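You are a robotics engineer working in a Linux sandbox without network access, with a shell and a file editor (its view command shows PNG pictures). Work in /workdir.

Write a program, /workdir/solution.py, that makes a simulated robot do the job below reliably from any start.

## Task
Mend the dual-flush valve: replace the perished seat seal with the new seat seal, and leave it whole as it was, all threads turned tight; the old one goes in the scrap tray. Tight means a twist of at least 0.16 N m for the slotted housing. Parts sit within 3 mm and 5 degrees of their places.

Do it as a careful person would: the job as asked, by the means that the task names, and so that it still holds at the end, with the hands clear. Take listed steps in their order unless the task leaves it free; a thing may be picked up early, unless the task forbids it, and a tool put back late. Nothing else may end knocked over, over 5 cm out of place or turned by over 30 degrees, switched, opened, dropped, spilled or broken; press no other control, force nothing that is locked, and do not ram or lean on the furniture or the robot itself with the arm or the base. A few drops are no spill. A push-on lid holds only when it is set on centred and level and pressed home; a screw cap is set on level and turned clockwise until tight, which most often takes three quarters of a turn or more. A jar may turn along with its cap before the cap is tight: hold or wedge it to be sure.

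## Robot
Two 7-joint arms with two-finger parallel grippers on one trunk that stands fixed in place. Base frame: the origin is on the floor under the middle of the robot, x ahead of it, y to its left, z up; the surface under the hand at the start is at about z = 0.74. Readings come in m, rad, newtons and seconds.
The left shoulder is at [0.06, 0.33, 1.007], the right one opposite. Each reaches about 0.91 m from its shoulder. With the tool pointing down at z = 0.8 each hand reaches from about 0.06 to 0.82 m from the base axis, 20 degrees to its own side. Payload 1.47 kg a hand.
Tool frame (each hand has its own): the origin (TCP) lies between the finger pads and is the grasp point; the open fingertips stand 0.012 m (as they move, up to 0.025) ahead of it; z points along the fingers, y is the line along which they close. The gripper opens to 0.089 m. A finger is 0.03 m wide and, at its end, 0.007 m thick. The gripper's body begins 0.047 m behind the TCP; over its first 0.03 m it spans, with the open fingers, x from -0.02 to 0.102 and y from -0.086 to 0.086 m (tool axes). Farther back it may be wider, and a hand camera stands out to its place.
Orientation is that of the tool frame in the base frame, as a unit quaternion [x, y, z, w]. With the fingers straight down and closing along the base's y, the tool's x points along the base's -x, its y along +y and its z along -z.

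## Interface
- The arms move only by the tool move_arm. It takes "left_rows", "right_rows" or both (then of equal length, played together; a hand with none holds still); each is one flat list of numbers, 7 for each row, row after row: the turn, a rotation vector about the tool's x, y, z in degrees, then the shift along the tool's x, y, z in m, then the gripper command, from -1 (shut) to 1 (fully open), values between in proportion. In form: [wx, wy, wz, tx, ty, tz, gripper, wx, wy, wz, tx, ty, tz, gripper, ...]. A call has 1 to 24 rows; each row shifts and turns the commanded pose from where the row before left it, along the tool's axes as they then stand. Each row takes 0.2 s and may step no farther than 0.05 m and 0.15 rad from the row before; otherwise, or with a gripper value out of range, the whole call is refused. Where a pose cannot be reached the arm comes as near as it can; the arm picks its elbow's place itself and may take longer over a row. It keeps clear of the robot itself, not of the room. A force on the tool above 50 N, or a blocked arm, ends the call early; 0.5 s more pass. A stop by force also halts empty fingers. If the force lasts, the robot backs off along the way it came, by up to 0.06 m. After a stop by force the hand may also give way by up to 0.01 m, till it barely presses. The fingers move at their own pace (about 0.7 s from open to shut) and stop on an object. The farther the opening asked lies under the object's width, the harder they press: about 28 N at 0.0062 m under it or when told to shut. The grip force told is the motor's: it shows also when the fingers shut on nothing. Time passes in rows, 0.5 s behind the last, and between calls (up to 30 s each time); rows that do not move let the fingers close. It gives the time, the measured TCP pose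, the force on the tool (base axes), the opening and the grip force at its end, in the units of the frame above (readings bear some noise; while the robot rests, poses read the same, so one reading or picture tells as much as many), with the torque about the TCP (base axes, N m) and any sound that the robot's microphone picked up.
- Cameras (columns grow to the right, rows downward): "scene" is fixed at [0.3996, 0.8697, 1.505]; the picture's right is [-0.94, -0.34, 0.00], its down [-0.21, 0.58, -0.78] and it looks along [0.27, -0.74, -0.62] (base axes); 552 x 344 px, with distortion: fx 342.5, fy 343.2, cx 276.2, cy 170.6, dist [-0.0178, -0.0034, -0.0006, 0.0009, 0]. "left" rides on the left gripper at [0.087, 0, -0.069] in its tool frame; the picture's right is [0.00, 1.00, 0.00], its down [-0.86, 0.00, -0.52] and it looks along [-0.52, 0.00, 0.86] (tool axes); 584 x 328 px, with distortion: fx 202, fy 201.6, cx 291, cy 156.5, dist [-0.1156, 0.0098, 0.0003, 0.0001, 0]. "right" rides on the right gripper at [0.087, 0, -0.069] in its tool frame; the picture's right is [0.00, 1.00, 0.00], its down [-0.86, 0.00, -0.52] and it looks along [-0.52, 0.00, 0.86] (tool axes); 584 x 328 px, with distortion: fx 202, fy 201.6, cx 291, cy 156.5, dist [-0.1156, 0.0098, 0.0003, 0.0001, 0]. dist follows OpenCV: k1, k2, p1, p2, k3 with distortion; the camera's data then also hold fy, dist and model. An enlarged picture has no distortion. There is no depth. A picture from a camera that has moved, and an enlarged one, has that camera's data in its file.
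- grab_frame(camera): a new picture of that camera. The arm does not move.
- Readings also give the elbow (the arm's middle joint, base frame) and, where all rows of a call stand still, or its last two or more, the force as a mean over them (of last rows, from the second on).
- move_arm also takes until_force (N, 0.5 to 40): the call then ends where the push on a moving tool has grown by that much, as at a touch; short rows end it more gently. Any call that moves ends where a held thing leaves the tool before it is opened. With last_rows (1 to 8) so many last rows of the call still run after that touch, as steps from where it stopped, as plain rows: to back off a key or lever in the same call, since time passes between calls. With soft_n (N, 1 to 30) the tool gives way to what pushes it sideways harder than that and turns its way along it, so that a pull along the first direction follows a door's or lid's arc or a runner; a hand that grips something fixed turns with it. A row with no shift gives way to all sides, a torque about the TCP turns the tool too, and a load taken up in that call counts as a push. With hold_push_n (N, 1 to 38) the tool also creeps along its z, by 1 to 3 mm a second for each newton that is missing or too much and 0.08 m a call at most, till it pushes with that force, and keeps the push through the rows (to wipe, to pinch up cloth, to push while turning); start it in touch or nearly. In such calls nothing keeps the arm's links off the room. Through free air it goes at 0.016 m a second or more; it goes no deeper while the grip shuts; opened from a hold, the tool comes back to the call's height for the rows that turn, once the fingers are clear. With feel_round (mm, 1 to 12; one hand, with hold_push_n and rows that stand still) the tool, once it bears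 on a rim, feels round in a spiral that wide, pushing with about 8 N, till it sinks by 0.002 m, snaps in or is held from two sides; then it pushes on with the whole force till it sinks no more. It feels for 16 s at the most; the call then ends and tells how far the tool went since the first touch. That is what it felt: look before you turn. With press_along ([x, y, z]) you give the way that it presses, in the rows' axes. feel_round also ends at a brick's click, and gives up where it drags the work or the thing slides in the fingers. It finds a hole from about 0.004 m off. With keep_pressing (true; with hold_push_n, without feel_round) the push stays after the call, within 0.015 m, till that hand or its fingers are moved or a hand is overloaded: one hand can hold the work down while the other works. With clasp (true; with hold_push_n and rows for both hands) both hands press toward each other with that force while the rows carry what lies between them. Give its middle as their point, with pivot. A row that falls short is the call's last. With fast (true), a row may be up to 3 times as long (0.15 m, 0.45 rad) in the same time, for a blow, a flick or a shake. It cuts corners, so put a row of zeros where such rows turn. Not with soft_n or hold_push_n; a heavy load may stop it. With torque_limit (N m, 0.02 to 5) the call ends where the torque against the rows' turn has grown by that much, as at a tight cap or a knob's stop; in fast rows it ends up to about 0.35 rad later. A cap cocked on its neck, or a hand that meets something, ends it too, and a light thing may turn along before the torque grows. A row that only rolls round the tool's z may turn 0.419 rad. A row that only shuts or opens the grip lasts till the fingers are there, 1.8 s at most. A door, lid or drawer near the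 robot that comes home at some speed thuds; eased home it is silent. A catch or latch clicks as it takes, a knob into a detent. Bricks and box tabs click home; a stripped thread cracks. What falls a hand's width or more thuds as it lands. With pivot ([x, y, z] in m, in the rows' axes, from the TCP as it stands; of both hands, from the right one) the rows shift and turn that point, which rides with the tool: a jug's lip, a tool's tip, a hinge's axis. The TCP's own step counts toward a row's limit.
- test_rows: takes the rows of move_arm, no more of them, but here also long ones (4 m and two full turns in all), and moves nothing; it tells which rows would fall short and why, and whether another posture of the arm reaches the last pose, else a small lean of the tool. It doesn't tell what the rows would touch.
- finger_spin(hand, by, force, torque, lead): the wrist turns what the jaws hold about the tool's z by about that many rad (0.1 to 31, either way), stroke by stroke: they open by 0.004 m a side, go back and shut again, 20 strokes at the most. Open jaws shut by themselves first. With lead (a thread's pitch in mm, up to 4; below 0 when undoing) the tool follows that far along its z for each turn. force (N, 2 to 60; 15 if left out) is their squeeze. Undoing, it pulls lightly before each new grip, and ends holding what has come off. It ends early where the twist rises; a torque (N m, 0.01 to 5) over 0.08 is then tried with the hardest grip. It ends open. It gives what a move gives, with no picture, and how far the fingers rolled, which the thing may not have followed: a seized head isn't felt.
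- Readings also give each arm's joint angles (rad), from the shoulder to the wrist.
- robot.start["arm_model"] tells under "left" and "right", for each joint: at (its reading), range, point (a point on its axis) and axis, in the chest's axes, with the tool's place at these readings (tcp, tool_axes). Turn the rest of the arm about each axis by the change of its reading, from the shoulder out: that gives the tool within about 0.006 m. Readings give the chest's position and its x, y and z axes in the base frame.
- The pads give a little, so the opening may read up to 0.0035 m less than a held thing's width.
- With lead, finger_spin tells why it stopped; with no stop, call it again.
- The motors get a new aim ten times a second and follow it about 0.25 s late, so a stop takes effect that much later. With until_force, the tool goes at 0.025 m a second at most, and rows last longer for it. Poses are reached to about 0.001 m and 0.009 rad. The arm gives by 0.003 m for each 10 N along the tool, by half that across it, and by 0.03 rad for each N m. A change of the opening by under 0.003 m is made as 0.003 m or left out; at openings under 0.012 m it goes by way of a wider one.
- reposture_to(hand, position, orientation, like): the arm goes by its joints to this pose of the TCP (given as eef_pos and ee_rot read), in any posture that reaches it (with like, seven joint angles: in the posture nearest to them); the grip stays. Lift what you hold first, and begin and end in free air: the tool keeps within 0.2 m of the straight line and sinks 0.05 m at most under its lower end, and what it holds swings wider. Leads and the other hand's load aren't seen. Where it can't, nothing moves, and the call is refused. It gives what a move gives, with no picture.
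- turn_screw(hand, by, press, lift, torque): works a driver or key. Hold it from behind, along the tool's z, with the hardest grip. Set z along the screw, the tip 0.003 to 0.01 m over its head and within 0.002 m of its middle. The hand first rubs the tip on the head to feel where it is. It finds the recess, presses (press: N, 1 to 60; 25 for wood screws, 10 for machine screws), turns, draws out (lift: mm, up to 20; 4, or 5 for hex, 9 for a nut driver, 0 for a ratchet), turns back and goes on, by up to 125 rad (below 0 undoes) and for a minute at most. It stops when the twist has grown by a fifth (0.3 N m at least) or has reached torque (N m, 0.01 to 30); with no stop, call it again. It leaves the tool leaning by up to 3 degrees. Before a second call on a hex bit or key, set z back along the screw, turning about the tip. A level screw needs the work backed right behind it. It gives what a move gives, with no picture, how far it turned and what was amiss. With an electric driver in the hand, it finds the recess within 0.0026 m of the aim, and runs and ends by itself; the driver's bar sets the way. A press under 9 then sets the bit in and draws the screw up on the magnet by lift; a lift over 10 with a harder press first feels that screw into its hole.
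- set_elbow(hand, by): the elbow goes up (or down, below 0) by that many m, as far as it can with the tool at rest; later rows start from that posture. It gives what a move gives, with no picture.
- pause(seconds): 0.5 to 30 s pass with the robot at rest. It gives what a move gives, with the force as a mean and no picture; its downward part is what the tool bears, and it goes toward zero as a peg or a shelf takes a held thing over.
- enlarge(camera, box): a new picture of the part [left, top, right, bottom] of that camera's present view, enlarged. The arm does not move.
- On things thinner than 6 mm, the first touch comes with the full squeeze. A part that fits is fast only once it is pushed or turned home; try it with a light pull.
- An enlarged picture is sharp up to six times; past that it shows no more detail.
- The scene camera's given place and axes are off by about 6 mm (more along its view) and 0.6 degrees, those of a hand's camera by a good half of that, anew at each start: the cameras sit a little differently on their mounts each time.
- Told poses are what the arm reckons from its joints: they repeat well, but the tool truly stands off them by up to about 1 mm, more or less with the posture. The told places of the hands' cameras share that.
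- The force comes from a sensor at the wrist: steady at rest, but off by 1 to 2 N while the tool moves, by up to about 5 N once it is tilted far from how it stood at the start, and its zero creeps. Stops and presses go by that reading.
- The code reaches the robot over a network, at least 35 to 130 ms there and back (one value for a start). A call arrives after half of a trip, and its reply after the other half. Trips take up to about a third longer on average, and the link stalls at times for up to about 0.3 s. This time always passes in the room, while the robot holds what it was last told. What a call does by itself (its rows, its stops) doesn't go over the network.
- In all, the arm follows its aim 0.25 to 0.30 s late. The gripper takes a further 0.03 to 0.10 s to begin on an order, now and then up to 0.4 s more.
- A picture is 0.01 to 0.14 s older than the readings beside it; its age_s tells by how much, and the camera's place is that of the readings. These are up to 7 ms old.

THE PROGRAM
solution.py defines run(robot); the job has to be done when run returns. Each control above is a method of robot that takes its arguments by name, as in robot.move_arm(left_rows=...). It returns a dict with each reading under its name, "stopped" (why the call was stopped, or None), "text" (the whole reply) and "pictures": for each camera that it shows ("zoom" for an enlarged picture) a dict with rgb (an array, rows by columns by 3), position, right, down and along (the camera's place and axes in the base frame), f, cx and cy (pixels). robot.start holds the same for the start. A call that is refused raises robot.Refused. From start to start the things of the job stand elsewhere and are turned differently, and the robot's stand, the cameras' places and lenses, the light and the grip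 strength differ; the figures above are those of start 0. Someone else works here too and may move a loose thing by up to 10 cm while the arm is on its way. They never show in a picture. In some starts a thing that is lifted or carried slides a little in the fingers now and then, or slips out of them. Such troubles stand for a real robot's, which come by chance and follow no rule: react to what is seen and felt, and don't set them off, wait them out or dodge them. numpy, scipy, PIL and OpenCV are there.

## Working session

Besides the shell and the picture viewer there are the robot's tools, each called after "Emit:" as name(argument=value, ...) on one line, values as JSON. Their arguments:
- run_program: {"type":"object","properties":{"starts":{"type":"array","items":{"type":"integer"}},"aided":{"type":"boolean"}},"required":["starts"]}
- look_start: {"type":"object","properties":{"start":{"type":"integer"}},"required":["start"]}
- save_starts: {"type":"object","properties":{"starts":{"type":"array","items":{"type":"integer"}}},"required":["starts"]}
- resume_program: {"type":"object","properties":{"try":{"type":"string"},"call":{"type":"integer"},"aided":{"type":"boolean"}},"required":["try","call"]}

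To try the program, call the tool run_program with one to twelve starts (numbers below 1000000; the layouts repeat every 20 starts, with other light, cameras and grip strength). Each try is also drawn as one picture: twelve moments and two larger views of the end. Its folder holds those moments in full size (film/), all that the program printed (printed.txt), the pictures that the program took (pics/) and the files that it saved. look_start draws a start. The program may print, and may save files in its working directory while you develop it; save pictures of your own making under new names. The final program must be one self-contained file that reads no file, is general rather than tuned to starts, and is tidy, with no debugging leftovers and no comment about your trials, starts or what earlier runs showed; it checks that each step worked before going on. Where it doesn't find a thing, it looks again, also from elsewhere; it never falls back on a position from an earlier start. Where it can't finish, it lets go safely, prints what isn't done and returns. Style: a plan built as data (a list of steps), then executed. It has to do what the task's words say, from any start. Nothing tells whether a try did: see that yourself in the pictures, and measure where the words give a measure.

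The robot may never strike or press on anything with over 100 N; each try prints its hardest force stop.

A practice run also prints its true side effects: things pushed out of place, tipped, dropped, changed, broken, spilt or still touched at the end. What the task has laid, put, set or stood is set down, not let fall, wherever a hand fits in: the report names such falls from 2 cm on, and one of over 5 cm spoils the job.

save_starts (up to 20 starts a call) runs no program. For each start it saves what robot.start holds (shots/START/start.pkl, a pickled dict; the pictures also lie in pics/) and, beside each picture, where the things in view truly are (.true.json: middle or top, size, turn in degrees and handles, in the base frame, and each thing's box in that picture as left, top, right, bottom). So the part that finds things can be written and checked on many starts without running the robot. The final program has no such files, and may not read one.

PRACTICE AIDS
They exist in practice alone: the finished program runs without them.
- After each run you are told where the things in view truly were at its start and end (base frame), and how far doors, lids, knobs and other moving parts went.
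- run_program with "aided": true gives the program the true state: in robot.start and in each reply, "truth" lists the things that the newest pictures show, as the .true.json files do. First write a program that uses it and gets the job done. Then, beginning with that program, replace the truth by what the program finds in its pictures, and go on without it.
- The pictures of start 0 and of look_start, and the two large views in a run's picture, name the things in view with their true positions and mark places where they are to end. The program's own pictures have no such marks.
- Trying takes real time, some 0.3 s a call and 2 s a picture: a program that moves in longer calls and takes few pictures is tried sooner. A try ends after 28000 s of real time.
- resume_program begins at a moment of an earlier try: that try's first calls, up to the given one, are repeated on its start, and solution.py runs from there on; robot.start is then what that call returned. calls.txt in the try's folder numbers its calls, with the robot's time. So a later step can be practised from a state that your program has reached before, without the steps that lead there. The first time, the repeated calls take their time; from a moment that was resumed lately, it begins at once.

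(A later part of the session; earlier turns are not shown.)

```bash
cd /workdir; awk 'NR>=471 && NR<=900 {printf "%5d\t%s\n", NR, $0}' dev/p2.py
```

```text
  471	    # -------- keeping clear
  472	
  473	    def floor(self, points):
  474	        """The height of what things rest on at these places."""
  475	        if not self.plate:
  476	            return self.table
  477	        return self.table + np.max([PLATE * (self.plate.beside(points) < 0),
  478	                                    TRAY_FLOOR * (Block(self.tray, 0.0, 0.0, 0.06).beside(points) < 0),
  479	                                    BOARD * (apart(points, self.board.base) < 0.045)], 0)
  480	
  481	    def was_bare(self, points):
  482	        """Whether one of the first views showed the bare table at these places."""
  483	        spots = [(view, view.project(at_height(points, self.table))) for view in self.first_views]
  484	        return np.any([view.shows(uv) & (sample(view.tint("table"), uv) > 0.5) for view, uv in spots], 0)
  485	
  486	    def blocks(self, but, floor=0.0):
  487	        """What stands higher than a floor: the valve with its stand and clamps, the tray, the board, other parts."""
  488	        tube, stand = Fix(self.tube), self.plate.place.axes
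  489	        top = self.tube[2]
  490	        blocks = [self.plate, Block(tube, 0.039, self.table + 0.066), Block(tube, 0.012, top),
  491	                  *(Block(Fix(self.tube + y * stand[:, 1], stand), 0.0, self.table + 0.073, 0.008) for y in CLAMPS),
  492	                  *(Block(tube, part.shape.radius, top + part.seat + part.shape.height) for part in self.on_tube),
  493	                  Block(self.tray, 0.004, self.table + 0.036, 0.063, hollow=True),
  494	                  Block(self.board, 0.083, self.table + BOARD), Block(self.board, 0.02, self.table + PEDESTAL)]
  495	        for part, fix in self.lying.items():
  496	            if part is not but:
  497	                middle, length = part.shape.middle(fix), part.shape.height * math.sin(math.radians(fix.tilt))
  498	                radius = math.hypot(part.shape.radius, length / 2)
  499	                blocks.append(Block(Fix(middle), radius, middle[2] + part.shape.sole(-fix.axis)))
  500	        return [block for block in blocks if block.top > floor + 0.003]
  501	
  502	    def room(self, part, positions, axes, floor):
  503	        """The room that the hand has round a part in each of these poses, both open and shut on it."""
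  504	        blocks, gaps = self.blocks(part, floor), (part.opening, part.width)
  505	        return np.min([clearance(self.arm.balls(gap, positions, axes), blocks) for gap in gaps], 0)
  506	
  507	    def choose(self, part, positions, axes, costs, room):
  508	        """Go above the best of these poses round a part, by room, reach and their own costs; gives its number."""
  509	        wrists = positions - WRIST * axes[..., 2]
  510	        room = np.minimum(room, np.maximum(apart(wrists, self.tube) - BULGE, wrists[:, 2] - self.tube[2] - 0.1))
  511	        cramp = np.where(room < -0.012, np.inf, 10 * np.maximum(0.002 - room, 0) - np.minimum(room, 0.02))
  512	        loaded = self.above(positions) + (0.0 if self.held else max(part.pinch, 0.0)) * UP
  513	        costs = costs + cramp + self.arm.effort(loaded, axes)
  514	        for _ in range(16):
  515	            repeats = sum(np.sum(axes * spent, (1, 2)) > 2.94 for spent in self.spent)
  516	            best = int(np.argmin(costs + 0.02 * repeats))
  517	            if costs[best] == np.inf:
  518	                break
  519	            self.spent.append(axes[best])
  520	            if self.arrive(positions[best], axes[best]):
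  521	                return best
  522	            costs[best] = np.inf
  523	        self.balked = self.arm
  524	        raise Mishap(f"the hand can't get at the place of the {part.name}")
  525	
  526	    def free_spots(self, part):
  527	        """Bare places on the table, and their costs: least for those near the valve that are in the way of nothing."""
  528	        arm = self.arm
  529	        blocks = self.blocks(part) + [Block(Fix(place), 0.03, self.table + 0.04) for place in self.crowded]
  530	        spots = at_height(self.tube, self.table) + lattice((-0.32, -0.08, 0.02), (-0.46, 0.46, 0.02), (0, 0, 1))
  531	        spots = spots[np.abs(apart(spots, arm.shoulder) - 0.6) < 0.14]
  532	        spots = spots[self.was_bare(spots[:, None] + lattice(*[(-0.06, 0.06, 0.02)] * 2, (0, 0, 1))).mean(-1) > 0.9]
  533	        if not len(spots):
  534	            raise Mishap("no bare place on the table is to be seen")
  535	
  536	        def hand_at(part, bases, back=0.0):
  537	            axes = arm.facing(bases, LEAN)
  538	            grasp = pinch_place(part, Fix(np.zeros(3)), tool_axes(0, LEAN), -1.0) - [back, 0, 0]
  539	            return arm.balls(part.opening, bases + axes @ (grasp @ tool_axes(0, LEAN)), axes)
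  540	
  541	        seat = self.tube + OLD_SEAL.seat * UP
  542	        visits = np.concatenate([hand_at(other, fix.base) for other, fix in self.lying.items() if other is not part]
  543	                                + [hand_at(OLD_SEAL, self.tray.base)]
  544	                                + [hand_at(OLD_SEAL, seat, back) for back in (0.0, 0.06)])
  545	        beside = apart(spots[:, None], visits[:, :3]) - part.shape.radius
  546	        rooms = np.array([clearance(hand_at(part, spots), blocks),
  547	                          np.min(np.maximum(beside, visits[:, 2] - self.table - part.shape.height) - visits[:, 3], -1),
  548	                          np.min([block.beside(spots) for block in blocks], 0) - part.shape.radius - 0.035])
  549	        wanted = 0.08 if part is HOUSING else 0.04
  550	        cramp = 4 * np.maximum(wanted - rooms, 0) + 40 * np.maximum(0.015 - rooms, 0)
  551	        ways = spots[:, None] + np.linspace(0, 0.6, 7)[:, None] * (self.tube - spots)[:, None]
  552	        over_tray = np.maximum(0.16 - apart(ways, self.tray.base).min(-1), 0)
  553	        takers = self.arms if part is OLD_SEAL else [self.main]
  554	        stretch = sum(np.maximum(np.abs(apart(spots, taker.shoulder) - 0.6) - 0.14, 0) for taker in takers)
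  555	        return spots, apart(spots, self.tube) + cramp.sum(0) + 20 * stretch + 4 * over_tray
  556	
  557	    # -------- finding things
  558	
  559	    def bench_grid(self, z, around=None, radius=0.14, step=0.003):
  560	        if around is None:
  561	            return lattice((0.15, 0.95, 0.004), (-0.85, 0.85, 0.004), (z, z, 1))
  562	        return at_height(around, z) + lattice((-radius, radius, step), (-radius, radius, step), (0, 0, 1))
  563	
  564	    def footings(self, part, *region):
  565	        """Places in a region of the bench on which a part may rest."""
  566	        grid = self.bench_grid(self.table, *region)
  567	        grid = at_height(grid, self.floor(grid))
  568	        if self.tube is not None:
  569	            grid = grid[apart(grid, self.tube) > 0.04]
  570	        return np.concatenate([grid, at_height(grid, self.table + PEDESTAL)]) if part is NEW_SEAL else grid
  571	
  572	    def spot_valve(self, view):
  573	        """The tube's top, from a blue cap with a yellow collar under it; None if the view has none."""
  574	        tops = self.bench_grid(self.table + TUBE_HEIGHT)
  575	        collars = tops + (COLLAR.seat + 0.01) * UP + COLLAR.shape.radius * unit((view.eye - tops) * [1, 1, 0])
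  576	        yellow = cv2.dilate(view.tint(COLLAR.colour), np.ones((5, 5)))
  577	        tops = tops[sample(yellow, view.project(collars)) > 0.5]
  578	        found = len(tops) and match(view, CAP.shape, CAP.colour, tops + CAP.seat * UP, slack=0.004)
  579	        return found.base - CAP.seat * UP if found and found.quality > 0.55 else None
  580	
  581	    def spot_plate(self, view):
  582	        """The stand's plate, turned so that the bare table shows beyond its edges and not within them."""
  583	        place, bare = at_height(self.tube, self.table + PLATE), view.tint("table")
  584	        edge = lattice((1, 1, 1), (-0.9, 0.9, 0.1), (0, 0, 1))
  585	        edges = np.concatenate(edge @ turned(np.arange(0, 360, 90)))
  586	
  587	        def contrast(axes):
  588	            outer, inner = (sample(bare, view.project(place + half * edges @ axes.T)) for half in (0.093, 0.075))
  589	            return np.mean(outer - inner)
  590	
  591	        return Block(Fix(place, max(turned(np.arange(-44, 46, 2)), key=contrast)), 0.002, place[2], 0.08)
  592	
  593	    def spot_tray(self, view, around=None):
  594	        """Where the scrap tray stands; None if the view doesn't show it whole."""
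  595	        found = match(view, TRAY, "red", self.bench_grid(self.table, around, 0.16, 0.006), slack=0.02)
  596	        points = self.bench_grid(self.table + TRAY.height / 2, found.base, 0.13, 0.002)
  597	        red = (sample(view.tint("red"), view.project(points)) > 0.5).astype(np.uint8).reshape(131, 131)
  598	        count, labels = cv2.connectedComponents(cv2.morphologyEx(red, cv2.MORPH_CLOSE, np.ones((3, 3))))
  599	        if found.quality < 0.6 or count < 2:
  600	            return None
  601	        tray = points[labels.ravel() == 1 + np.bincount(labels.ravel())[1:].argmax(), :2]
  602	        middle, sides, yaw = cv2.minAreaRect((tray * 1000).astype(np.float32))
  603	        return Fix(np.append(np.divide(middle, 1000), self.table), turned(yaw)) if 105 < min(sides) < 175 else None
  604	
  605	    def spot_part(self, view, part, around=None, ruled_out=()):
  606	        """Where a part lies on the bench, roughly; None if the view doesn't show it."""
  607	        footings = self.footings(part, around)
  608	        if self.tube is not None:       # the clutter round the work has patches of every colour
  609	            on_fittings = apart(footings[:, None], [self.tube, self.tray.base, self.board.base]).min(-1) < 0.12
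  610	            footings = footings[self.was_bare(footings) | on_fittings]
  611	        for place in ruled_out:
  612	            footings = footings[apart(footings, place) > 0.025]
  613	        for other, fix in self.lying.items():
  614	            if other is not part:
  615	                footings = footings[apart(footings, other.shape.middle(fix)) > other.shape.radius]
  616	        if not len(footings):
  617	            return None
  618	        found = guesses(view, part, footings, part.ends, 0.003)
  619	        if found[0].quality < 0.85:
  620	            found += guesses(view, part, footings, part.tilted([90], 20), 0.003)
  621	        return best_of(found, 0.5)
  622	
  623	    def examine(self, part, rough):
  624	        """Make out from above how a part lies, its quality telling for edges and colour both; None if it doesn't."""
  625	        arm, middle, size = self.arm, part.shape.middle(rough), max(part.shape.radius, part.shape.height / 2)
  626	        ahead, aside, _ = (middle - arm.position) @ level_axes(arm.axes)
  627	        if not -0.1 < ahead < 0.3 or abs(aside) > 0.15:
  628	            self.hover(middle)
  629	        view, footings = arm.look(middle, 0.02 + 1.3 * size), self.footings(part, middle, 0.01 + 0.3 * size, 0.002)
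  630	        found = make_out(view, part, footings, self.lying[part])
  631	        if not found:
  632	            return None
  633	        tint = guess_at(view, part, part.shape.footing(found)[None], found.axes, 0.002).quality
  634	        likeness = found.quality * (0.4 + 0.5 * tint if part is RING else tint)     # steel has no colour of its own
  635	        slant = unit(view.eye - middle) @ found.axis
  636	        if part.one_way and abs(slant) < 0.3:       # seen side on, its ends look alike
  637	            self.hover(middle + math.copysign(0.2, slant * arm.axes[:, 1] @ found.axis) * arm.axes[:, 1])
  638	            view = arm.look(middle, 0.02 + 1.3 * size)
  639	            either = best_pose(view, part.bored, [found, part.flipped(found)], [], self.lying[part])
  640	            found = either if either.quality > 0.6 else found
  641	        return Fix(found.base, found.axes, likeness)
  642	
  643	    def sightings(self, part, last):
  644	        """Whatever looks like a part, first round its last place and then all over the bench."""
  645	        ruled_out = []
  646	        for number, view in enumerate(self.views_from([self.overlook(last, 0.14)], last)):
  647	            for _ in range(3):
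  648	                rough = self.spot_part(view, part, None if number else last, ruled_out)
  649	                if not rough:
  650	                    break
  651	                ruled_out.append(part.shape.middle(rough))
  652	                found = self.examine(part, rough)
  653	                if found or not part.grey:      # its colour alone is a hint, as where it leans or is half hidden
  654	                    yield found or Fix(rough.base, rough.axes, 0.25 * rough.quality)
  655	
  656	    def first_seen(self, spot, views, what):
  657	        for view in views:
  658	            found = spot(view)
  659	            if found is not None:
  660	                return found
  661	        raise Mishap(f"the {what} is nowhere to be seen")
  662	
  663	    def views_from(self, first_views, around):
  664	        yield from first_views
  665	        yield from self.lookouts(around)
  666	
  667	    def find_tray(self):
  668	        views = self.views_from([self.overlook(self.tray.base)], self.tray.base)
  669	        self.tray = self.first_seen(self.spot_tray, views, "scrap tray")
  670	
  671	    def find_lying(self, part, goal):
  672	        """Search until something is surely the part, or else take the likeliest thing on the bench for it."""
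  673	        last, best, best_trust = part.shape.footing(self.lying[part]), None, 0.4
  674	        self.use_best_for(last, goal)
  675	        self.arm.opening = FULL_GAP
  676	        for found in self.sightings(part, last):
  677	            middle = part.shape.middle(found)
  678	            misses = sum(apart(middle, place) < 0.04 for place in self.misses)
  679	            if part.grey and clearance(np.append(middle, 0.003)[None], self.blocks(part, self.table + BOARD)) < 0:
  680	                continue        # it would lie within something else
  681	            trust = found.quality + 0.3 * (apart(middle, last) < 0.12) + 0.25 * self.was_bare(middle) - 0.2 * misses
  682	            if trust > best_trust:
  683	                best, best_trust = found, trust
  684	            if trust > 0.82:
  685	                break
  686	        if not best:
  687	            self.misses = []
  688	            raise Mishap(f"the {part.name} is nowhere to be seen")
  689	        self.lying[part] = best
  690	        self.use_best_for(best.base, goal)
  691	
  692	    def measure(self, part, rough):
  693	        """Where exactly a part lies that is close before the hand; None if it isn't there."""
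  694	        middle = part.shape.middle(rough)
  695	        view = self.arm.look(middle, 0.028 + 0.6 * part.shape.height)
  696	        ends = part.ends if part is DISC or not rough.on_end else [np.eye(3)]
  697	        footings = self.footings(part, middle, 0.016, 0.002)
  698	        poses = guesses(view, part, footings, [rough.axes @ end for end in ends], 0.002)
  699	        shape = part.shape if rough.on_end else part.bored
  700	        found = best_pose(view, shape, [] if part.leans(rough) else poses, poses, rough)
  701	        return found if found.quality > 0.5 else make_out(view, part, footings, rough)
  702	
  703	    def measure_on_tube(self, part):
  704	        """Where a part sits on the tube, seen from the hand's place before it; None if it isn't there."""
  705	        seat, frame, span = self.tube + part.seat * UP, level_axes(self.arm.axes), part.shape.height + 0.008
  706	        view = self.arm.look(seat + span / 2 * UP, 0.03 + span / 2)
  707	        grid = seat + lattice((0, 0, 1), (-0.002, 0.002, 0.001), (-0.003, 0.008, 0.001)) @ frame.T
  708	        guess = match(view, part.shape, None if part.grey else part.colour, grid, frame, 0.0015)
  709	        centred = Fix(at_height(seat, guess.base[2]), frame)
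  710	        found = best_fit(view, part.shape, guess, [0.001, 0.0015, 0.003], [3, 3, 0], centred)
  711	        return found if guess.quality > 0.4 and found.quality > 0.5 else None
  712	
  713	    def gauge(self):
  714	        """Measure how the held part has slid and tipped in the fingers; gives the picture if that could be seen."""
  715	        arm, part, expected = self.arm, self.held, self.held_fix()
  716	        view = arm.look(expected.base + (part.shape.height / 2 - 0.008) * UP, 0.028 + 0.45 * part.shape.height)
  717	        shape = Squashed(part.shape, min(arm.gap / part.width, 1.0)) if part.rubber else part.shape
  718	        play = ([0.001, 0.0004, 0.006], [4, 5, 0]) if part.rubber else ([0.0018, 0.0004, 0.006], [0.5, 5, 0])
  719	        pivot, best = arm.position + 0.015 * arm.axes[:, 2], Fix(expected.base)
  720	        for tip in (0, -8, 8, -16, 16):
  721	            turn = spin(math.radians(tip) * arm.axes[:, 1])
  722	            prior = Fix(pivot + turn @ (expected.base - pivot), turn @ expected.axes)
  723	            grid = prior.base + lattice((0, 0, 1), (0, 0, 1), (-0.016, 0.010, 0.0005))
  724	            guess = match(view, shape, None if part.grey else part.colour, grid, prior.axes, 0.0012)
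  725	            found = best_fit(view, shape, guess, *play, prior)
  726	            if guess.quality > 0.25 and found.quality > best.quality + (0.1 if tip else 0.0):
  727	                best = found
  728	            if best.quality > 0.7:
  729	                break
  730	        if not self.holding():
  731	            raise Mishap(f"the {part.name} has left the fingers")
  732	        if best.quality < 0.35:
  733	            return None
  734	        self.hold = Fix(arm.axes.T @ (best.base - arm.position), arm.axes.T @ best.axes, best.quality)
  735	        return view
  736	
  737	    # -------- taking and leaving parts
  738	
  739	    def holding(self):
  740	        if not self.arm.pressing:       # rubber that has just given way leaves the fingers slack for a moment
  741	            self.arm.wait(0.8)
  742	        return self.arm.pressing and (self.held.rubber or abs(self.arm.gap - self.held_width) < 0.0025)
  743	
  744	    def held_fix(self):
  745	        return Fix(self.arm.position + self.arm.axes @ self.hold.base, self.arm.axes @ self.hold.axes)
  746	
  747	    def close_on(self, part, fix):
  748	        """Shut the fingers on a part, which centres it and lines it up between them."""
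  749	        arm, was_on_tube = self.arm, self.on_tube.pop(part, None) is not None
  750	        axis, middle = fix.axis @ arm.axes, (part.shape.middle(fix) - arm.position) @ arm.axes * [1, 0, 1]
  751	        kept, side = ([0, 1, 0], [1, 0, 0]) if abs(axis[1]) > 0.7 else ([1, 0, 1], [0, 1, 0])
  752	        axis = unit(axis * kept)
  753	        self.hold = Fix(middle - part.shape.height / 2 * axis, np.column_stack([np.cross(side, axis), side, axis]))
  754	        arm.set_opening(part.grip)
  755	        self.held, self.held_width = part, arm.gap
  756	        widths = [part.width] if was_on_tube else [part.width, 2 * part.shape.radius, part.shape.height]
  757	        yields = part.rubber and not was_on_tube
  758	        if not (arm.pressing and (yields or any(-0.003 < arm.gap - width < 0.0012 for width in widths))):
  759	            self.lying[part] = Fix(at_height(fix.base, self.table))
  760	            self.misses.append(fix.base)
  761	            self.let_go()
  762	            raise Mishap(f"the fingers missed the {part.name}")
  763	        self.lying.pop(part, None)
  764	        self.spent, self.misses, self.balked, self.picks = [], [], None, 0
  765	
  766	    def let_go(self, opening=None):
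  767	        self.arm.set_opening(opening or self.held.opening)
  768	        self.held = None
  769	
  770	    def stand_before_valve(self, part, level):
  771	        """Bring the open hand to a little before where it would pinch a part on the tube; gives that place."""
  772	        arm = self.arm
  773	        axes = arm.facing(self.tube, LEAN)
  774	        position = pinch_place(part, Fix(self.tube + level * UP), axes)
  775	        before = position - 0.06 * level_axes(axes)[:, 0]
  776	        arm.opening = part.opening
  777	        if apart(arm.position, before) > 0.01 or np.trace(axes.T @ arm.axes) < 2.99:
  778	            self.travel(before, axes)
  779	        self.descend(before)
  780	        return position
  781	
  782	    def pull_off(self, part):
  783	        """Pinch a part on the tube and lift it over the tube's top."""
  784	        arm, level = self.arm, self.on_tube[part]
  785	        arm.creep(self.stand_before_valve(part, level))
  786	        self.close_on(part, Fix(self.tube + level * UP))
  787	        if arm.feel(0.014 * UP, 25 if part is CAP else 14, 0.004):
  788	            self.let_go()
  789	            self.on_tube[part] = level
  790	            arm.shift(-0.06 * arm.ahead, 0.015)
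  791	            if part is HOUSING:
  792	                self.screwed = 120
  793	                self.unscrew()
  794	            raise Mishap(f"the {part.name} doesn't come off")
  795	        if part.rubber:     # it goes soft as it leaves the tube, and would drop back if that took long
  796	            arm.shift(0.249 * UP, SWIFT)
  797	        else:
  798	            arm.shift((self.tube[2] + 0.018 - self.held_fix().base[2]) * UP, 0.012)
  799	        self.gauge()
  800	        if self.held_fix().base[2] < self.tube[2] + 0.008:
  801	            arm.shift(0.012 * UP, 0.012)
  802	
  803	    def grasps(self, part, fix):
  804	        """Ways to pinch a lying part: the cost, the tool's axes, and the part's pose with its future top up."""
  805	        poses, found = [fix], []
  806	        if not (part.one_way or fix.on_end):
  807	            poses.append(part.flipped(fix))
  808	        along = math.degrees(math.atan2(fix.axis[1], fix.axis[0])) + np.arange(0, 360, 15)
  809	        for lean in LEANS:
  810	            for axes in self.arm.facing(fix.base, lean, SWINGS) if fix.on_end else tool_axes(along, lean):
  811	                askew = abs(axes[:, 1] @ fix.axis)
  812	                if askew < 0.3 or askew > 0.99 and part.shape.height < 0.06 and not part.rubber:
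  813	                    for pose in poses:
  814	                        cost = 0.03 * askew + 0.0008 * landing(part, axes.T @ pose.axis)[1]
  815	                        found.append((cost + (0.0 if lean == LEAN and pose.tilt < 16 else 0.05), axes, pose))
  816	        return found
  817	
  818	    def pinch_floor(self, part, fix):
  819	        """How low the fingertips may go beside a lying part. They stay over whatever props a rubber one up."""
  820	        if part.rubber and 2 < fix.tilt < 178:
  821	            return max(part.shape.middle(fix)[2] - 0.006, self.table)
  822	        footing = part.shape.footing(fix)
  823	        return min(footing[2], max(self.floor(footing), self.table + 0.005))
  824	
  825	    def drag(self, part, start, depth, way, all_axes):
  826	        """Lower a corner of the shut fingers to a place, or deeper until it touches, and draw it along; True if done."""
  827	        arm, fix, blocks = self.arm, self.lying[part], self.blocks(part, start[2] - depth)
  828	        positions = start - all_axes @ [PAD, 0, fingertips(0.0)]
  829	        steps = np.linspace(0, 1, 5)[:, None] * way
  830	        room = np.min([clearance(arm.balls(0.0, positions + step, all_axes), blocks) for step in steps], 0)
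  831	        arm.opening = 0.0
  832	        try:
  833	            self.descend(positions[self.choose(part, positions, all_axes, np.zeros(len(room)), room)] + 0.015 * UP)
  834	        except Mishap:
  835	            return False
  836	        arm.feel(-(0.015 + depth) * UP, 2.5, SLOW)
  837	        arm.feel(way, 10, SLOW)
  838	        arm.creep(arm.position + 0.03 * UP)
  839	        self.lying[part] = Fix(fix.base + way, fix.axes)
  840	        self.spent.pop()
  841	        return True
  842	
  843	    def coax(self, part):
  844	        """If a part in a tight place has defied a pinch, draw it a little way out by its top; True if so."""
  845	        fix, ways = self.lying[part], 0.02 * turned(np.arange(0, 360, 15))[:, 0]
  846	        floor, top = part.shape.footing(fix)[2], part.shape.middle(fix) + part.shape.sole(-fix.axis) * UP
  847	        ease = np.min([block.beside(top + np.vstack([ways, 0 * UP])) for block in self.blocks(part, floor)], 0)
  848	        if not (self.picks and 0.002 < ease[-1] < min(part.shape.radius + 0.012, ease.max() - 0.003)):
  849	            return False
  850	        all_axes = np.concatenate([self.arm.facing(top, lean, SWINGS) for lean in (LEAN, 30)])
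  851	        return self.drag(part, top, top[2] - floor - 0.002, ways[ease.argmax()], all_axes)
  852	
  853	    def downhill(self, part):
  854	        """The way down a rubber ring that lies propped up, and the hand's poses side on to that; else None."""
  855	        axis = self.lying[part].axis
  856	        if not (part.rubber and 8 < math.degrees(math.acos(min(abs(axis[2]), 1))) < 40):
  857	            return None, None
  858	        way = unit(axis * axis[2] * [1, 1, 0])
  859	        across = math.degrees(math.atan2(way[1], way[0])) + np.array([-90, 90])
  860	        return way, np.concatenate([tool_axes(across, lean) for lean in (LEAN, 30)])
  861	
  862	    def unhook(self, part):
  863	        """If a rubber ring hangs over the pedestal, push it off the top by its raised edge; True if so."""
  864	        middle, (way, all_axes) = part.shape.middle(self.lying[part]), self.downhill(part)
  865	        if way is None or apart(middle, self.board.base) > 0.035:
  866	            return False
  867	        start = at_height(middle - (part.shape.radius + 0.012) * way, self.table + STUD + 0.003)
  868	        return self.drag(part, start, 0.0, 0.05 * way, all_axes)
  869	
  870	    def unprop(self, part):
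  871	        """If a rubber ring lies propped up, draw it off its prop by its bore; True if so."""
  872	        middle, (way, all_axes) = part.shape.middle(self.lying[part]), self.downhill(part)
  873	        return way is not None and self.drag(part, middle, middle[2] - self.table - BOARD - 0.001, 0.07 * way, all_axes)
  874	
  875	    def pick_up(self, part):
  876	        """Pinch a part that lies on the bench and lift it; True if it is held upright in the usual way."""
  877	        arm, footing = self.arm, part.shape.footing(self.lying[part])
  878	        floor = self.pinch_floor(part, self.lying[part])
  879	        costs, all_axes, poses = map(np.array, zip(*self.grasps(part, self.lying[part])))
  880	        positions = np.array([pinch_place(part, pose, axes, floor) for pose, axes in zip(poses, all_axes)])
  881	        room = self.room(part, positions, all_axes, footing[2])
  882	        arm.opening = part.opening
  883	        self.picks += 1
  884	        best = self.choose(part, positions, all_axes, np.where(room < -0.002 * self.picks, np.inf, costs), room)
  885	        axes, pose = all_axes[best], poses[best]
  886	        away = standoff(part, pose, axes)
  887	        self.descend(positions[best] + away)
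  888	        found = self.measure(part, pose) or self.picks > 1 and best_of([pose], 0.6)     # a wall may hide it from here
  889	        if not found:
  890	            self.misses.append(footing)
  891	            self.lying[part] = Fix(footing)
  892	            raise Mishap(f"the {part.name} isn't where it seemed to be")
  893	        if abs(found.axis @ pose.axis) < 0.7:
  894	            self.lying[part] = found
  895	            raise Mishap(f"the {part.name} doesn't lie as it seemed to")
  896	        if part is NEW_SEAL and found.tilt < 3 and found.base[2] > self.floor(found.base) + 0.008:
  897	            self.board = Fix(found.base)        # it is on its pedestal
  898	        position = pinch_place(part, found, axes, self.pinch_floor(part, found))
  899	        arm.creep(position + min(away[2], arm.position[2] - position[2]) * UP)
  900	        arm.creep(position + 0.005 * UP, 4)
```

```bash
cd /workdir; awk 'NR>=901 {printf "%5d\t%s\n", NR, $0}' dev/p2.py
```

```text
  901	        if arm.feel(position - arm.position, 3, SLOW):
  902	            arm.shift(0.001 * UP)
  903	        self.close_on(part, found)
  904	        arm.shift((0.049 if part.rubber else 0.03) * UP, SWIFT if part.rubber else 0.006)
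  905	        if part.rubber and arm.gap > 0.7 * part.grip + 0.3 * part.width:    # alone, it would squash farther
  906	            arm.feel(position - arm.position, 4)
  907	            self.lying[part] = found
  908	            self.let_go()
  909	            raise Mishap(f"the fingers have caught more than the {part.name}")
  910	        usual = found.tilt < 16 and np.allclose(axes[2], tool_axes(0, LEAN)[2])
  911	        if usual:
  912	            self.gauge()
  913	        return usual
  914	
  915	    def take(self, part, goal):
  916	        """End with a part held in the usual way by an arm that reaches the goal, righting it or handing it on first."""
  917	        for _ in range(6):
  918	            if self.held:
  919	                usual = False
  920	            elif part in self.on_tube:
  921	                self.use_best_for(self.tube, goal)
  922	                self.pull_off(part)
  923	                usual = True
  924	            else:
  925	                self.find_lying(part, goal)
  926	                for ease in (self.unhook, self.unprop, self.coax):
  927	                    if ease(part):
  928	                        self.find_lying(part, goal)
  929	                usual = self.pick_up(part)
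  930	            if usual and self.arm.strain(goal) < REACH:
  931	                return
  932	            self.set_down()
  933	        raise Mishap(f"the {part.name} won't stand upright")
  934	
  935	    def lower(self, places, costs, lean):
  936	        """Bring the held part down over the best of these places until it rests; True if it got all the way."""
  937	        arm, part, level = self.arm, self.held, tool_axes(0, lean)
  938	        footing = part.shape.footing(Fix(level @ self.hold.base, level @ self.hold.axes))
  939	        footing[2] = min(footing[2], lowest_corner(level, arm.gap))
  940	        swings = np.tile(SWINGS, len(places))
  941	        places, costs = np.repeat(places, len(SWINGS), 0), np.repeat(costs, len(SWINGS))
  942	        all_axes = arm.facing(places, lean, swings)
  943	        positions = places - all_axes @ (footing @ level)
  944	        # A part laid on its side is best taken again if its top doesn't point away from the arm.
  945	        costs = costs + 0.05 * np.maximum(np.sum((all_axes @ self.hold.axis) * arm.towards(places), -1) - 0.2, 0)
  946	        room = self.room(part, positions, all_axes, places[0, 2])
  947	        best = self.choose(part, positions, all_axes, costs, room)
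  948	        self.crowded.append(places[best])       # until it has proved free
  949	        self.descend(positions[best] + 0.018 * UP)
  950	        for _ in range(3):
  951	            arm.feel((positions[best, 2] - 0.008 - arm.position[2]) * UP, 2.5, SLOW)
  952	            if arm.position[2] < positions[best, 2] + 0.005:
  953	                self.crowded.pop()
  954	                return True
  955	        return False
  956	
  957	    def leave(self, opening):
  958	        """Let go of the resting part and draw back."""
  959	        arm, part = self.arm, self.held
  960	        self.lying[part], self.spent = self.held_fix(), []
  961	        self.let_go(opening)
  962	        arm.creep(arm.position + standoff(part, self.lying[part], arm.axes))
  963	
  964	    def set_down(self):
  965	        """Put the held part on a free spot of the table, upright if the hand can turn it that far."""
  966	        for _ in range(2):      # if it rests too soon at two places, it only hangs lower than it seemed to
  967	            spots, costs = self.free_spots(self.held)
  968	            if self.lower(spots, 0.1 * costs, landing(self.held, self.hold.axis)[0]):
  969	                break
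  970	        self.leave(self.held.opening)
  971	
  972	    def slip_on(self):
  973	        """Lower the held part over the tube to its seat and leave it there."""
  974	        arm, part = self.arm, self.held
  975	        axes = arm.facing(self.tube, LEAN)
  976	        over = self.tube + 0.014 * UP - axes @ self.hold.base
  977	        self.travel(over, axes)
  978	        arm.creep(over)
  979	        view, tube = self.gauge(), Fix(self.tube, level_axes(axes))
  980	        if view is None or self.held_fix().tilt > (14 if part.rubber else 4):
  981	            raise Mishap(f"the {part.name} doesn't sit right in the fingers")
  982	        if part is not HOUSING:
  983	            grid = self.tube + lattice((0, 0, 1), (-0.01, 0.01, 0.001), (-0.003, 0.003, 0.001)) @ tube.axes.T
  984	            seen = fit(view, TUBE, match(view, TUBE, None, grid, tube.axes, 0.001), [0.001, 0.004, 0.002], prior=tube)
  985	            tube = seen if seen.quality > 0.7 else tube
  986	        if apart(tube.base, self.tube) > 0.004:
  987	            raise Mishap("the valve has shifted")
  988	        if part.shape.height > 0.03:    # a tall part has to be plumb
  989	            arm.move((arm.position, spin(np.cross(self.held_fix().axis, UP)) @ arm.axes))
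  990	        unloaded = arm.read("contact_force")
  991	        self.find_mouth(tube.base)
  992	        self.slide_down(tube.base[2] + part.seat, unloaded)
  993	        if part is CAP:
  994	            self.snap_on()
  995	        else:
  996	            arm.feel((tube.base[2] + part.seat - 0.005 - self.held_fix().base[2]) * UP, 10 if part.rubber else 5, 0.002)
  997	        self.on_tube[part] = part.seat
  998	        self.let_go()
  999	        arm.shift(0.003 * UP)
 1000	        arm.shift(-0.06 * arm.ahead, 0.015)
 1001	
 1002	    def find_mouth(self, top):
 1003	        """Ease the held part's bore over the tube's top, trying nearer and farther, which the camera judges worst."""
 1004	        arm, part = self.arm, self.held
 1005	        over = top + (0.003 - (part.shape.height - 0.004 if part is HOUSING else 0.0)) * UP
 1006	        for ahead in (0.0, 0.002, -0.002, 0.004, -0.004):
 1007	            for _ in range(2):
 1008	                arm.creep(arm.position + over + ahead * arm.ahead - self.held_fix().base, pace=SLOW)
 1009	            arm.feel(-0.008 * UP, 5, 0.001)
 1010	            if self.held_fix().base[2] < over[2] - 0.0055:
 1011	                return
 1012	        raise Mishap(f"the {part.name} doesn't go over the tube")
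 1013	
 1014	    def slide_down(self, seat, unloaded):
 1015	        """Lower the held part to this height, giving way to whatever pushes it sideways."""
 1016	        arm, part, stalls = self.arm, self.held, 0
 1017	        snug = seat + (0.009 if part is CAP or part.rubber else 0.003)
 1018	        while arm.feel((snug - self.held_fix().base[2]) * UP, 5, 0.003) and self.held_fix().base[2] > snug:
 1019	            push = (arm.read("contact_force") - unloaded) * [1, 1, 0]
 1020	            stalls += 1
 1021	            if stalls > (1 if part.rubber else 10):
 1022	                raise Mishap(f"the {part.name} catches on its way down")
 1023	            arm.shift(0.0007 * push / max(np.linalg.norm(push), 0.5) + 0.0005 * UP)
 1024	            if stalls % 3 == 0:
 1025	                self.gauge()
 1026	
 1027	    def snap_on(self):
 1028	        """Press the held cap home: it must be heard to snap, or else withstand a light pull."""
 1029	        arm = self.arm
 1030	        for force in (18, 25):
 1031	            arm.feel(-0.04 * UP, force, 0.002)
 1032	            if "snap" in arm.reading.get("heard", "") or arm.feel(0.008 * UP, 3, 0.001):
 1033	                return
 1034	        raise Mishap(f"the {CAP.name} doesn't snap on")
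 1035	
 1036	    # -------- the thread
 1037	
 1038	    def straddle(self):
 1039	        """Put the open fingers round the housing from above; gives the height at which the palm meets the tube."""
 1040	        self.use(self.main)
 1041	        arm = self.arm
 1042	        axes = arm.facing(self.tube, 0)
 1043	        ahead, entry = level_axes(axes)[:, 0], self.tube - 0.037 * UP
 1044	        arm.opening, self.wound = 0.079, 0.0
 1045	        if apart(arm.position, entry - 0.07 * ahead) > 0.03 or arm.twisted:
 1046	            self.travel(entry - 0.07 * ahead, arm.facing(self.tube, 30))
 1047	        arm.move((entry - 0.07 * ahead + 0.013 * UP, arm.facing(self.tube, 20)), (entry - 0.05 * ahead, axes))
 1048	        arm.creep(entry, 8)
 1049	        arm.opening = 0.072
 1050	        for _ in range(3):
 1051	            touched = arm.feel((self.tube[2] - 0.053 - arm.position[2]) * UP, 2.5, 0.002)
 1052	            if abs(arm.position[2] - (self.tube[2] - 0.046)) < 0.0035 and touched:
 1053	                return arm.position[2]
 1054	        raise Mishap("the palm doesn't find the tube's top")
 1055	
 1056	    def wind(self, goal, pace=20, lead=0.0, **limit):
 1057	        """Roll the wrist to this angle (degrees, clockwise from above); True if the limit ended it."""
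 1058	        before, turn = self.arm.axes, goal - self.wound
 1059	        try:
 1060	            return self.arm.roll(turn, pace, lead, **limit)
 1061	        finally:
 1062	            rolled = math.degrees(math.atan2(self.arm.axes[:, 0] @ before[:, 1], self.arm.axes[:, 0] @ before[:, 0]))
 1063	            self.wound += turn / 2 + (rolled - turn / 2 + 180) % 360 - 180
 1064	
 1065	    def turn_housing(self, goal, pace=20, **limit):
 1066	        """Wind the gripped housing along its thread; True if the limit ended it."""
 1067	        before = self.wound
 1068	        try:
 1069	            return self.wind(goal, pace, THREAD_PITCH, **limit)
 1070	        finally:
 1071	            self.screwed += self.wound - before
 1072	
 1073	    def grip_housing(self, angle, height):
 1074	        arm = self.arm
 1075	        arm.shift((height - arm.position[2]) * UP)
 1076	        self.wind(angle)
 1077	        arm.shift(at_height(self.tube, height) - arm.position)
 1078	        arm.set_opening(0.0)
 1079	        if abs(arm.gap - HOUSING.width) > 0.003:
 1080	            raise Mishap("the fingers missed the housing")
 1081	
 1082	    def unstraddle(self):
 1083	        arm = self.arm
 1084	        arm.set_opening(0.079)
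 1085	        arm.shift((self.tube[2] - 0.037 - arm.position[2]) * UP)
 1086	        self.wind(0.0)
 1087	        back = arm.position - 0.07 * arm.ahead
 1088	        arm.move((back, arm.axes), (back - 0.01 * arm.ahead + 0.02 * UP, arm.facing(self.tube, LEAN)), pace=0.015)
 1089	
 1090	    def stroke_ends(self):
 1091	        """The wrist angles between which it turns the housing: anticlockwise end first."""
 1092	        return (-STROKE, 0.0) if self.main.outward > 0 else (0.0, STROKE)
 1093	
 1094	    def tightening_stroke(self, height):
 1095	        """Turn the housing clockwise as far as one grip goes; True if it came tight."""
 1096	        arm, (low, high) = self.arm, self.stroke_ends()
 1097	        unloaded = arm.read("ft_torque")[2]
 1098	        self.grip_housing(low, height)
 1099	        if self.turn_housing(high, 12, torque_limit=0.1):
 1100	            for _ in range(16):
 1101	                if abs(arm.read("ft_torque")[2] - unloaded) > TIGHT:
 1102	                    return True
 1103	                self.wind(self.wound + 2.5)
 1104	        arm.set_opening(0.072)
 1105	        return False
 1106	
 1107	    # -------- the plan's actions
 1108	
 1109	    def survey(self):
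 1110	        for arm in self.arms:
 1111	            self.rest(arm)
 1112	        middle = np.array([0.6, 0.0, self.table])
 1113	        tube = self.first_seen(self.spot_valve, self.views_from(self.first_views, middle), "valve")
 1114	        self.main = min(self.arms, key=lambda arm: apart(arm.shoulder, tube))
 1115	        self.use(self.main)
 1116	        bench = self.overlook(at_height(tube, self.table) - [0.17, 0, 0])
 1117	        views = self.first_views = [bench, *self.first_views]
 1118	        self.tray = self.first_seen(self.spot_tray, self.views_from(views, tube), "scrap tray")
 1119	        seal = best_of([self.spot_part(view, NEW_SEAL) for view in views], 0.65) or self.first_seen(
 1120	            lambda view: best_of([self.spot_part(view, NEW_SEAL)], 0.65), self.lookouts(tube), NEW_SEAL.name)
 1121	        self.lying[NEW_SEAL] = self.board = Fix(NEW_SEAL.shape.footing(seal))
 1122	        self.use(self.main)
 1123	        axes = self.arm.facing(tube, LEAN)
 1124	        frame = level_axes(axes)
 1125	        for back, up, doubt in ((0.09, 0.075, 0.024), (0.045, 0.015, 0.006)):
 1126	            position = pinch_place(CAP, Fix(tube + CAP.seat * UP), axes) + frame @ [-back, 0, up]
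 1127	            if up > 0.05:
 1128	                self.travel(position, axes)
 1129	            self.arm.move((position, axes), pace=0.02)
 1130	            view = self.arm.look(tube - 0.02 * UP, 0.04 + doubt)
 1131	            grid = tube + CAP.seat * UP + lattice(*[(-doubt, doubt, doubt / 8)] * 3) @ frame.T
 1132	            cap = match(view, CAP.shape, CAP.colour, grid, frame, 0.0015 + doubt / 24)
 1133	            found = best_fit(view, VALVE_HEAD, Fix(cap.base - CAP.seat * UP, frame), [0.02] * 3)
 1134	            if cap.quality < 0.6 or found.quality < 0.7:
 1135	                raise Mishap("the valve's head isn't where it seemed to be")
 1136	            tube = found.base
 1137	        self.tube, self.table = tube, tube[2] - TUBE_HEIGHT
 1138	        self.plate = self.spot_plate(bench)
 1139	
 1140	    def follow_valve(self):
 1141	        """Look down on the tube's mouth, and take note if the stand has shifted."""
 1142	        self.use(self.main)
 1143	        self.arm.opening = FULL_GAP
 1144	        position = self.above(self.tube - 0.02 * self.arm.towards(self.tube))
 1145	        if CAP not in self.on_tube and self.arrive(position, self.arm.facing(self.tube, 15)):
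 1146	            view, grid = self.arm.look(self.tube, 0.045), self.bench_grid(self.tube[2], self.tube, 0.03, 0.001)
 1147	            found = fit(view, TUBE_MOUTH, match(view, TUBE_MOUTH, None, grid, slack=0.001), [0.003, 0.003, 0])
 1148	            if found.quality > 0.7 and apart(found.base, self.tube) > 0.0025:
 1149	                self.plate.place.base += found.base - self.tube
 1150	                self.tube = found.base
 1151	
 1152	    def park(self, part):
 1153	        """Take a part off the valve and stand it on the table."""
 1154	        self.take(part, self.tube)
 1155	        self.set_down()
 1156	        found = self.measure(part, Fix(self.lying[part].base))
 1157	        if not (found and found.on_end):
 1158	            raise Mishap(f"the {part.name} doesn't stand where it was set down")
 1159	        self.lying[part] = found
 1160	
 1161	    def unscrew(self):
 1162	        palm = self.straddle()
 1163	        low, high = self.stroke_ends()
 1164	        while self.screwed > 12:
 1165	            self.grip_housing(high, palm + 0.002)
 1166	            self.turn_housing(high - min(self.screwed, 25), 4)
 1167	            self.turn_housing(max(low, self.wound - self.screwed))
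 1168	            self.arm.set_opening(0.072)
 1169	        self.screwed = 0.0
 1170	        self.unstraddle()
 1171	
 1172	    def scrap(self, part):
 1173	        """Lay a part in the scrap tray."""
 1174	        if part in self.lying and self.lies_in_tray(part):
 1175	            return
 1176	        self.take(part, self.tray.base + [0.03, 0, 0])      # the hand stands steeper there, which costs reach
 1177	        self.find_tray()
 1178	        place = self.tray.base + TRAY_FLOOR * UP - 0.012 * self.arm.towards(self.tray.base)
 1179	        self.lower(place[None], np.zeros(1), 32)
 1180	        self.leave(part.width + 0.008)
 1181	        if not self.lies_in_tray(part):
 1182	            raise Mishap(f"the {part.name} isn't seen in the scrap tray")
 1183	
 1184	    def lies_in_tray(self, part):
 1185	        self.use_best_for(self.tray.base)
 1186	        self.arm.opening = FULL_GAP
 1187	        self.find_tray()
 1188	        floor = self.tray.base + TRAY_FLOOR * UP + lattice(*[(-0.054, 0.054, 0.003)] * 2, (0, 0, 1)) @ self.tray.axes.T
 1189	        found = guesses(self.arm.look(self.tray.base, 0.1), part, floor, part.ends + part.tilted([90], 30), 0.003)[0]
 1190	        if found.quality > 0.5:
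 1191	            self.lying[part] = found
 1192	        return found.quality > 0.5
 1193	
 1194	    def refit(self, part):
 1195	        """Put a part on the valve and see that it sits in its place."""
 1196	        self.take(part, self.tube)
 1197	        self.slip_on()
 1198	        if part is not HOUSING:
 1199	            self.check_seated(part)
 1200	
 1201	    def check_seated(self, part):
 1202	        found = self.measure_on_tube(part)
 1203	        if not found:
 1204	            raise Mishap(f"the {part.name} isn't seen on the valve")
 1205	        level = found.base[2] - self.tube[2]
 1206	        rise, tilt = (0.0016, 4.2) if part.rubber else (0.0025, 5.0)
 1207	        if level > part.seat + rise or found.tilt > tilt:
 1208	            self.on_tube[part] = max(level, part.seat)
 1209	            raise Mishap(f"the {part.name} isn't down on its seat")
 1210	
 1211	    def tighten(self):
 1212	        """Screw the housing on until the wrist feels it tight, and see that this took the whole thread."""
 1213	        palm = self.straddle()
 1214	        tight = any(self.tightening_stroke(palm + 0.004) for _ in range(6))
 1215	        self.unstraddle()
 1216	        if not tight:
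 1217	            raise Mishap("the housing doesn't come tight")
 1218	        if self.screwed < THREAD_TURN - 180:
 1219	            self.screwed += 90
 1220	            self.unscrew()
 1221	            raise Mishap("the housing binds before it is down")
 1222	
 1223	    def stand_clear(self):
 1224	        """Take the hands clear, first lowering anything still held until it rests."""
 1225	        if self.held:
 1226	            self.arm.feel((self.table - self.arm.position[2]) * UP, 4)
 1227	            self.let_go()
 1228	        self.rise()
 1229	        self.rest(self.arm)
 1230	
 1231	    # -------- after a mishap
 1232	
 1233	    def give_up_hold(self):
 1234	        """Open the fingers, noting where their part is to be looked for: on the tube first, if it was near that."""
 1235	        part, base = self.held, self.held_fix().base
 1236	        if apart(base, self.tube) < 0.07 and base[2] > self.tube[2] + part.seat - 0.01:
 1237	            self.on_tube[part] = part.seat
 1238	        else:
 1239	            self.lying[part] = Fix(at_height(base, self.table))
 1240	        self.let_go()
 1241	
 1242	    def regain(self):
 1243	        """End with the hand empty and up in the clear, having set down what it still held."""
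 1244	        arm = self.arm
 1245	        arm.wait(1.5)
 1246	        if self.held and not self.holding():
 1247	            self.give_up_hold()
 1248	        if self.tube is not None and not self.held and apart(arm.position, self.tube) < 0.02 and arm.axes[2, 2] < -0.99:
 1249	            self.unstraddle()
 1250	        elif arm.position[2] < self.safe_height() - 0.03 and arm.feel(0.02 * UP, 15) and self.held:
 1251	            if apart(self.held_fix().base, self.tube) < 0.01:
 1252	                self.give_up_hold()
 1253	        self.rise()
 1254	        if self.held:
 1255	            if abs(landing(self.held, self.hold.axis)[0] - LEAN) < 20 and self.held_fix().tilt < 20:
 1256	                self.gauge()
 1257	            self.set_down()
 1258	            self.rise()
 1259	        if self.tube is not None:
 1260	            self.follow_valve()
 1261	
 1262	
 1263	# ---------------------------------------------------------------- the plan
 1264	
 1265	TRIES = 8
 1266	PLAN = [
 1267	    ("find the valve, the new seal and the scrap tray", Job.survey),
 1268	    ("take off the top cap", Job.park, CAP),
 1269	    ("take off the stop collar", Job.park, COLLAR),
 1270	    ("unscrew the housing", Job.unscrew),
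 1271	    ("take off the housing", Job.park, HOUSING),
 1272	    ("take off the ballast ring", Job.park, RING),
 1273	    ("take off the float", Job.park, FLOAT),
 1274	    ("take off the lift disc", Job.park, DISC),
 1275	    ("lay the perished seal in the scrap tray", Job.scrap, OLD_SEAL),
 1276	    ("see that the valve stands where it stood", Job.follow_valve),
 1277	    ("fit the new seal", Job.refit, NEW_SEAL),
 1278	    ("fit the lift disc", Job.refit, DISC),
 1279	    ("fit the float", Job.refit, FLOAT),
 1280	    ("fit the ballast ring", Job.refit, RING),
 1281	    ("fit the housing", Job.refit, HOUSING),
 1282	    ("screw the housing tight", Job.tighten),
 1283	    ("fit the stop collar", Job.refit, COLLAR),
 1284	    ("press on the top cap", Job.refit, CAP),
 1285	    ("take the hands clear", Job.stand_clear),
 1286	]
 1287	
 1288	
 1289	def attempt(job, title, action, *parts):
 1290	    """Carry out a step, trying again after a mishap; True if it was done."""
 1291	    for _ in range(TRIES):
 1292	        try:
 1293	            action(job, *parts)
 1294	            return True
 1295	        except (Mishap, job.robot.Refused) as mishap:
 1296	            print(f"Trouble while trying to {title}: {mishap}")
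 1297	        for _ in range(TRIES):
 1298	            try:
 1299	                job.regain()
 1300	                break
 1301	            except (Mishap, job.robot.Refused) as mishap:
 1302	                print(f"Trouble while getting clear: {mishap}")
 1303	    return False
 1304	
 1305	
 1306	def run(robot):
 1307	    job = Job(robot)
 1308	    for number, step in enumerate(PLAN):
 1309	        if not attempt(job, *step):
 1310	            attempt(job, *PLAN[-1])
 1311	            print("Not done: " + "; ".join(title for title, *_ in PLAN[number:-1]))
 1312	            return
 1313	    print("The valve is mended.")
```

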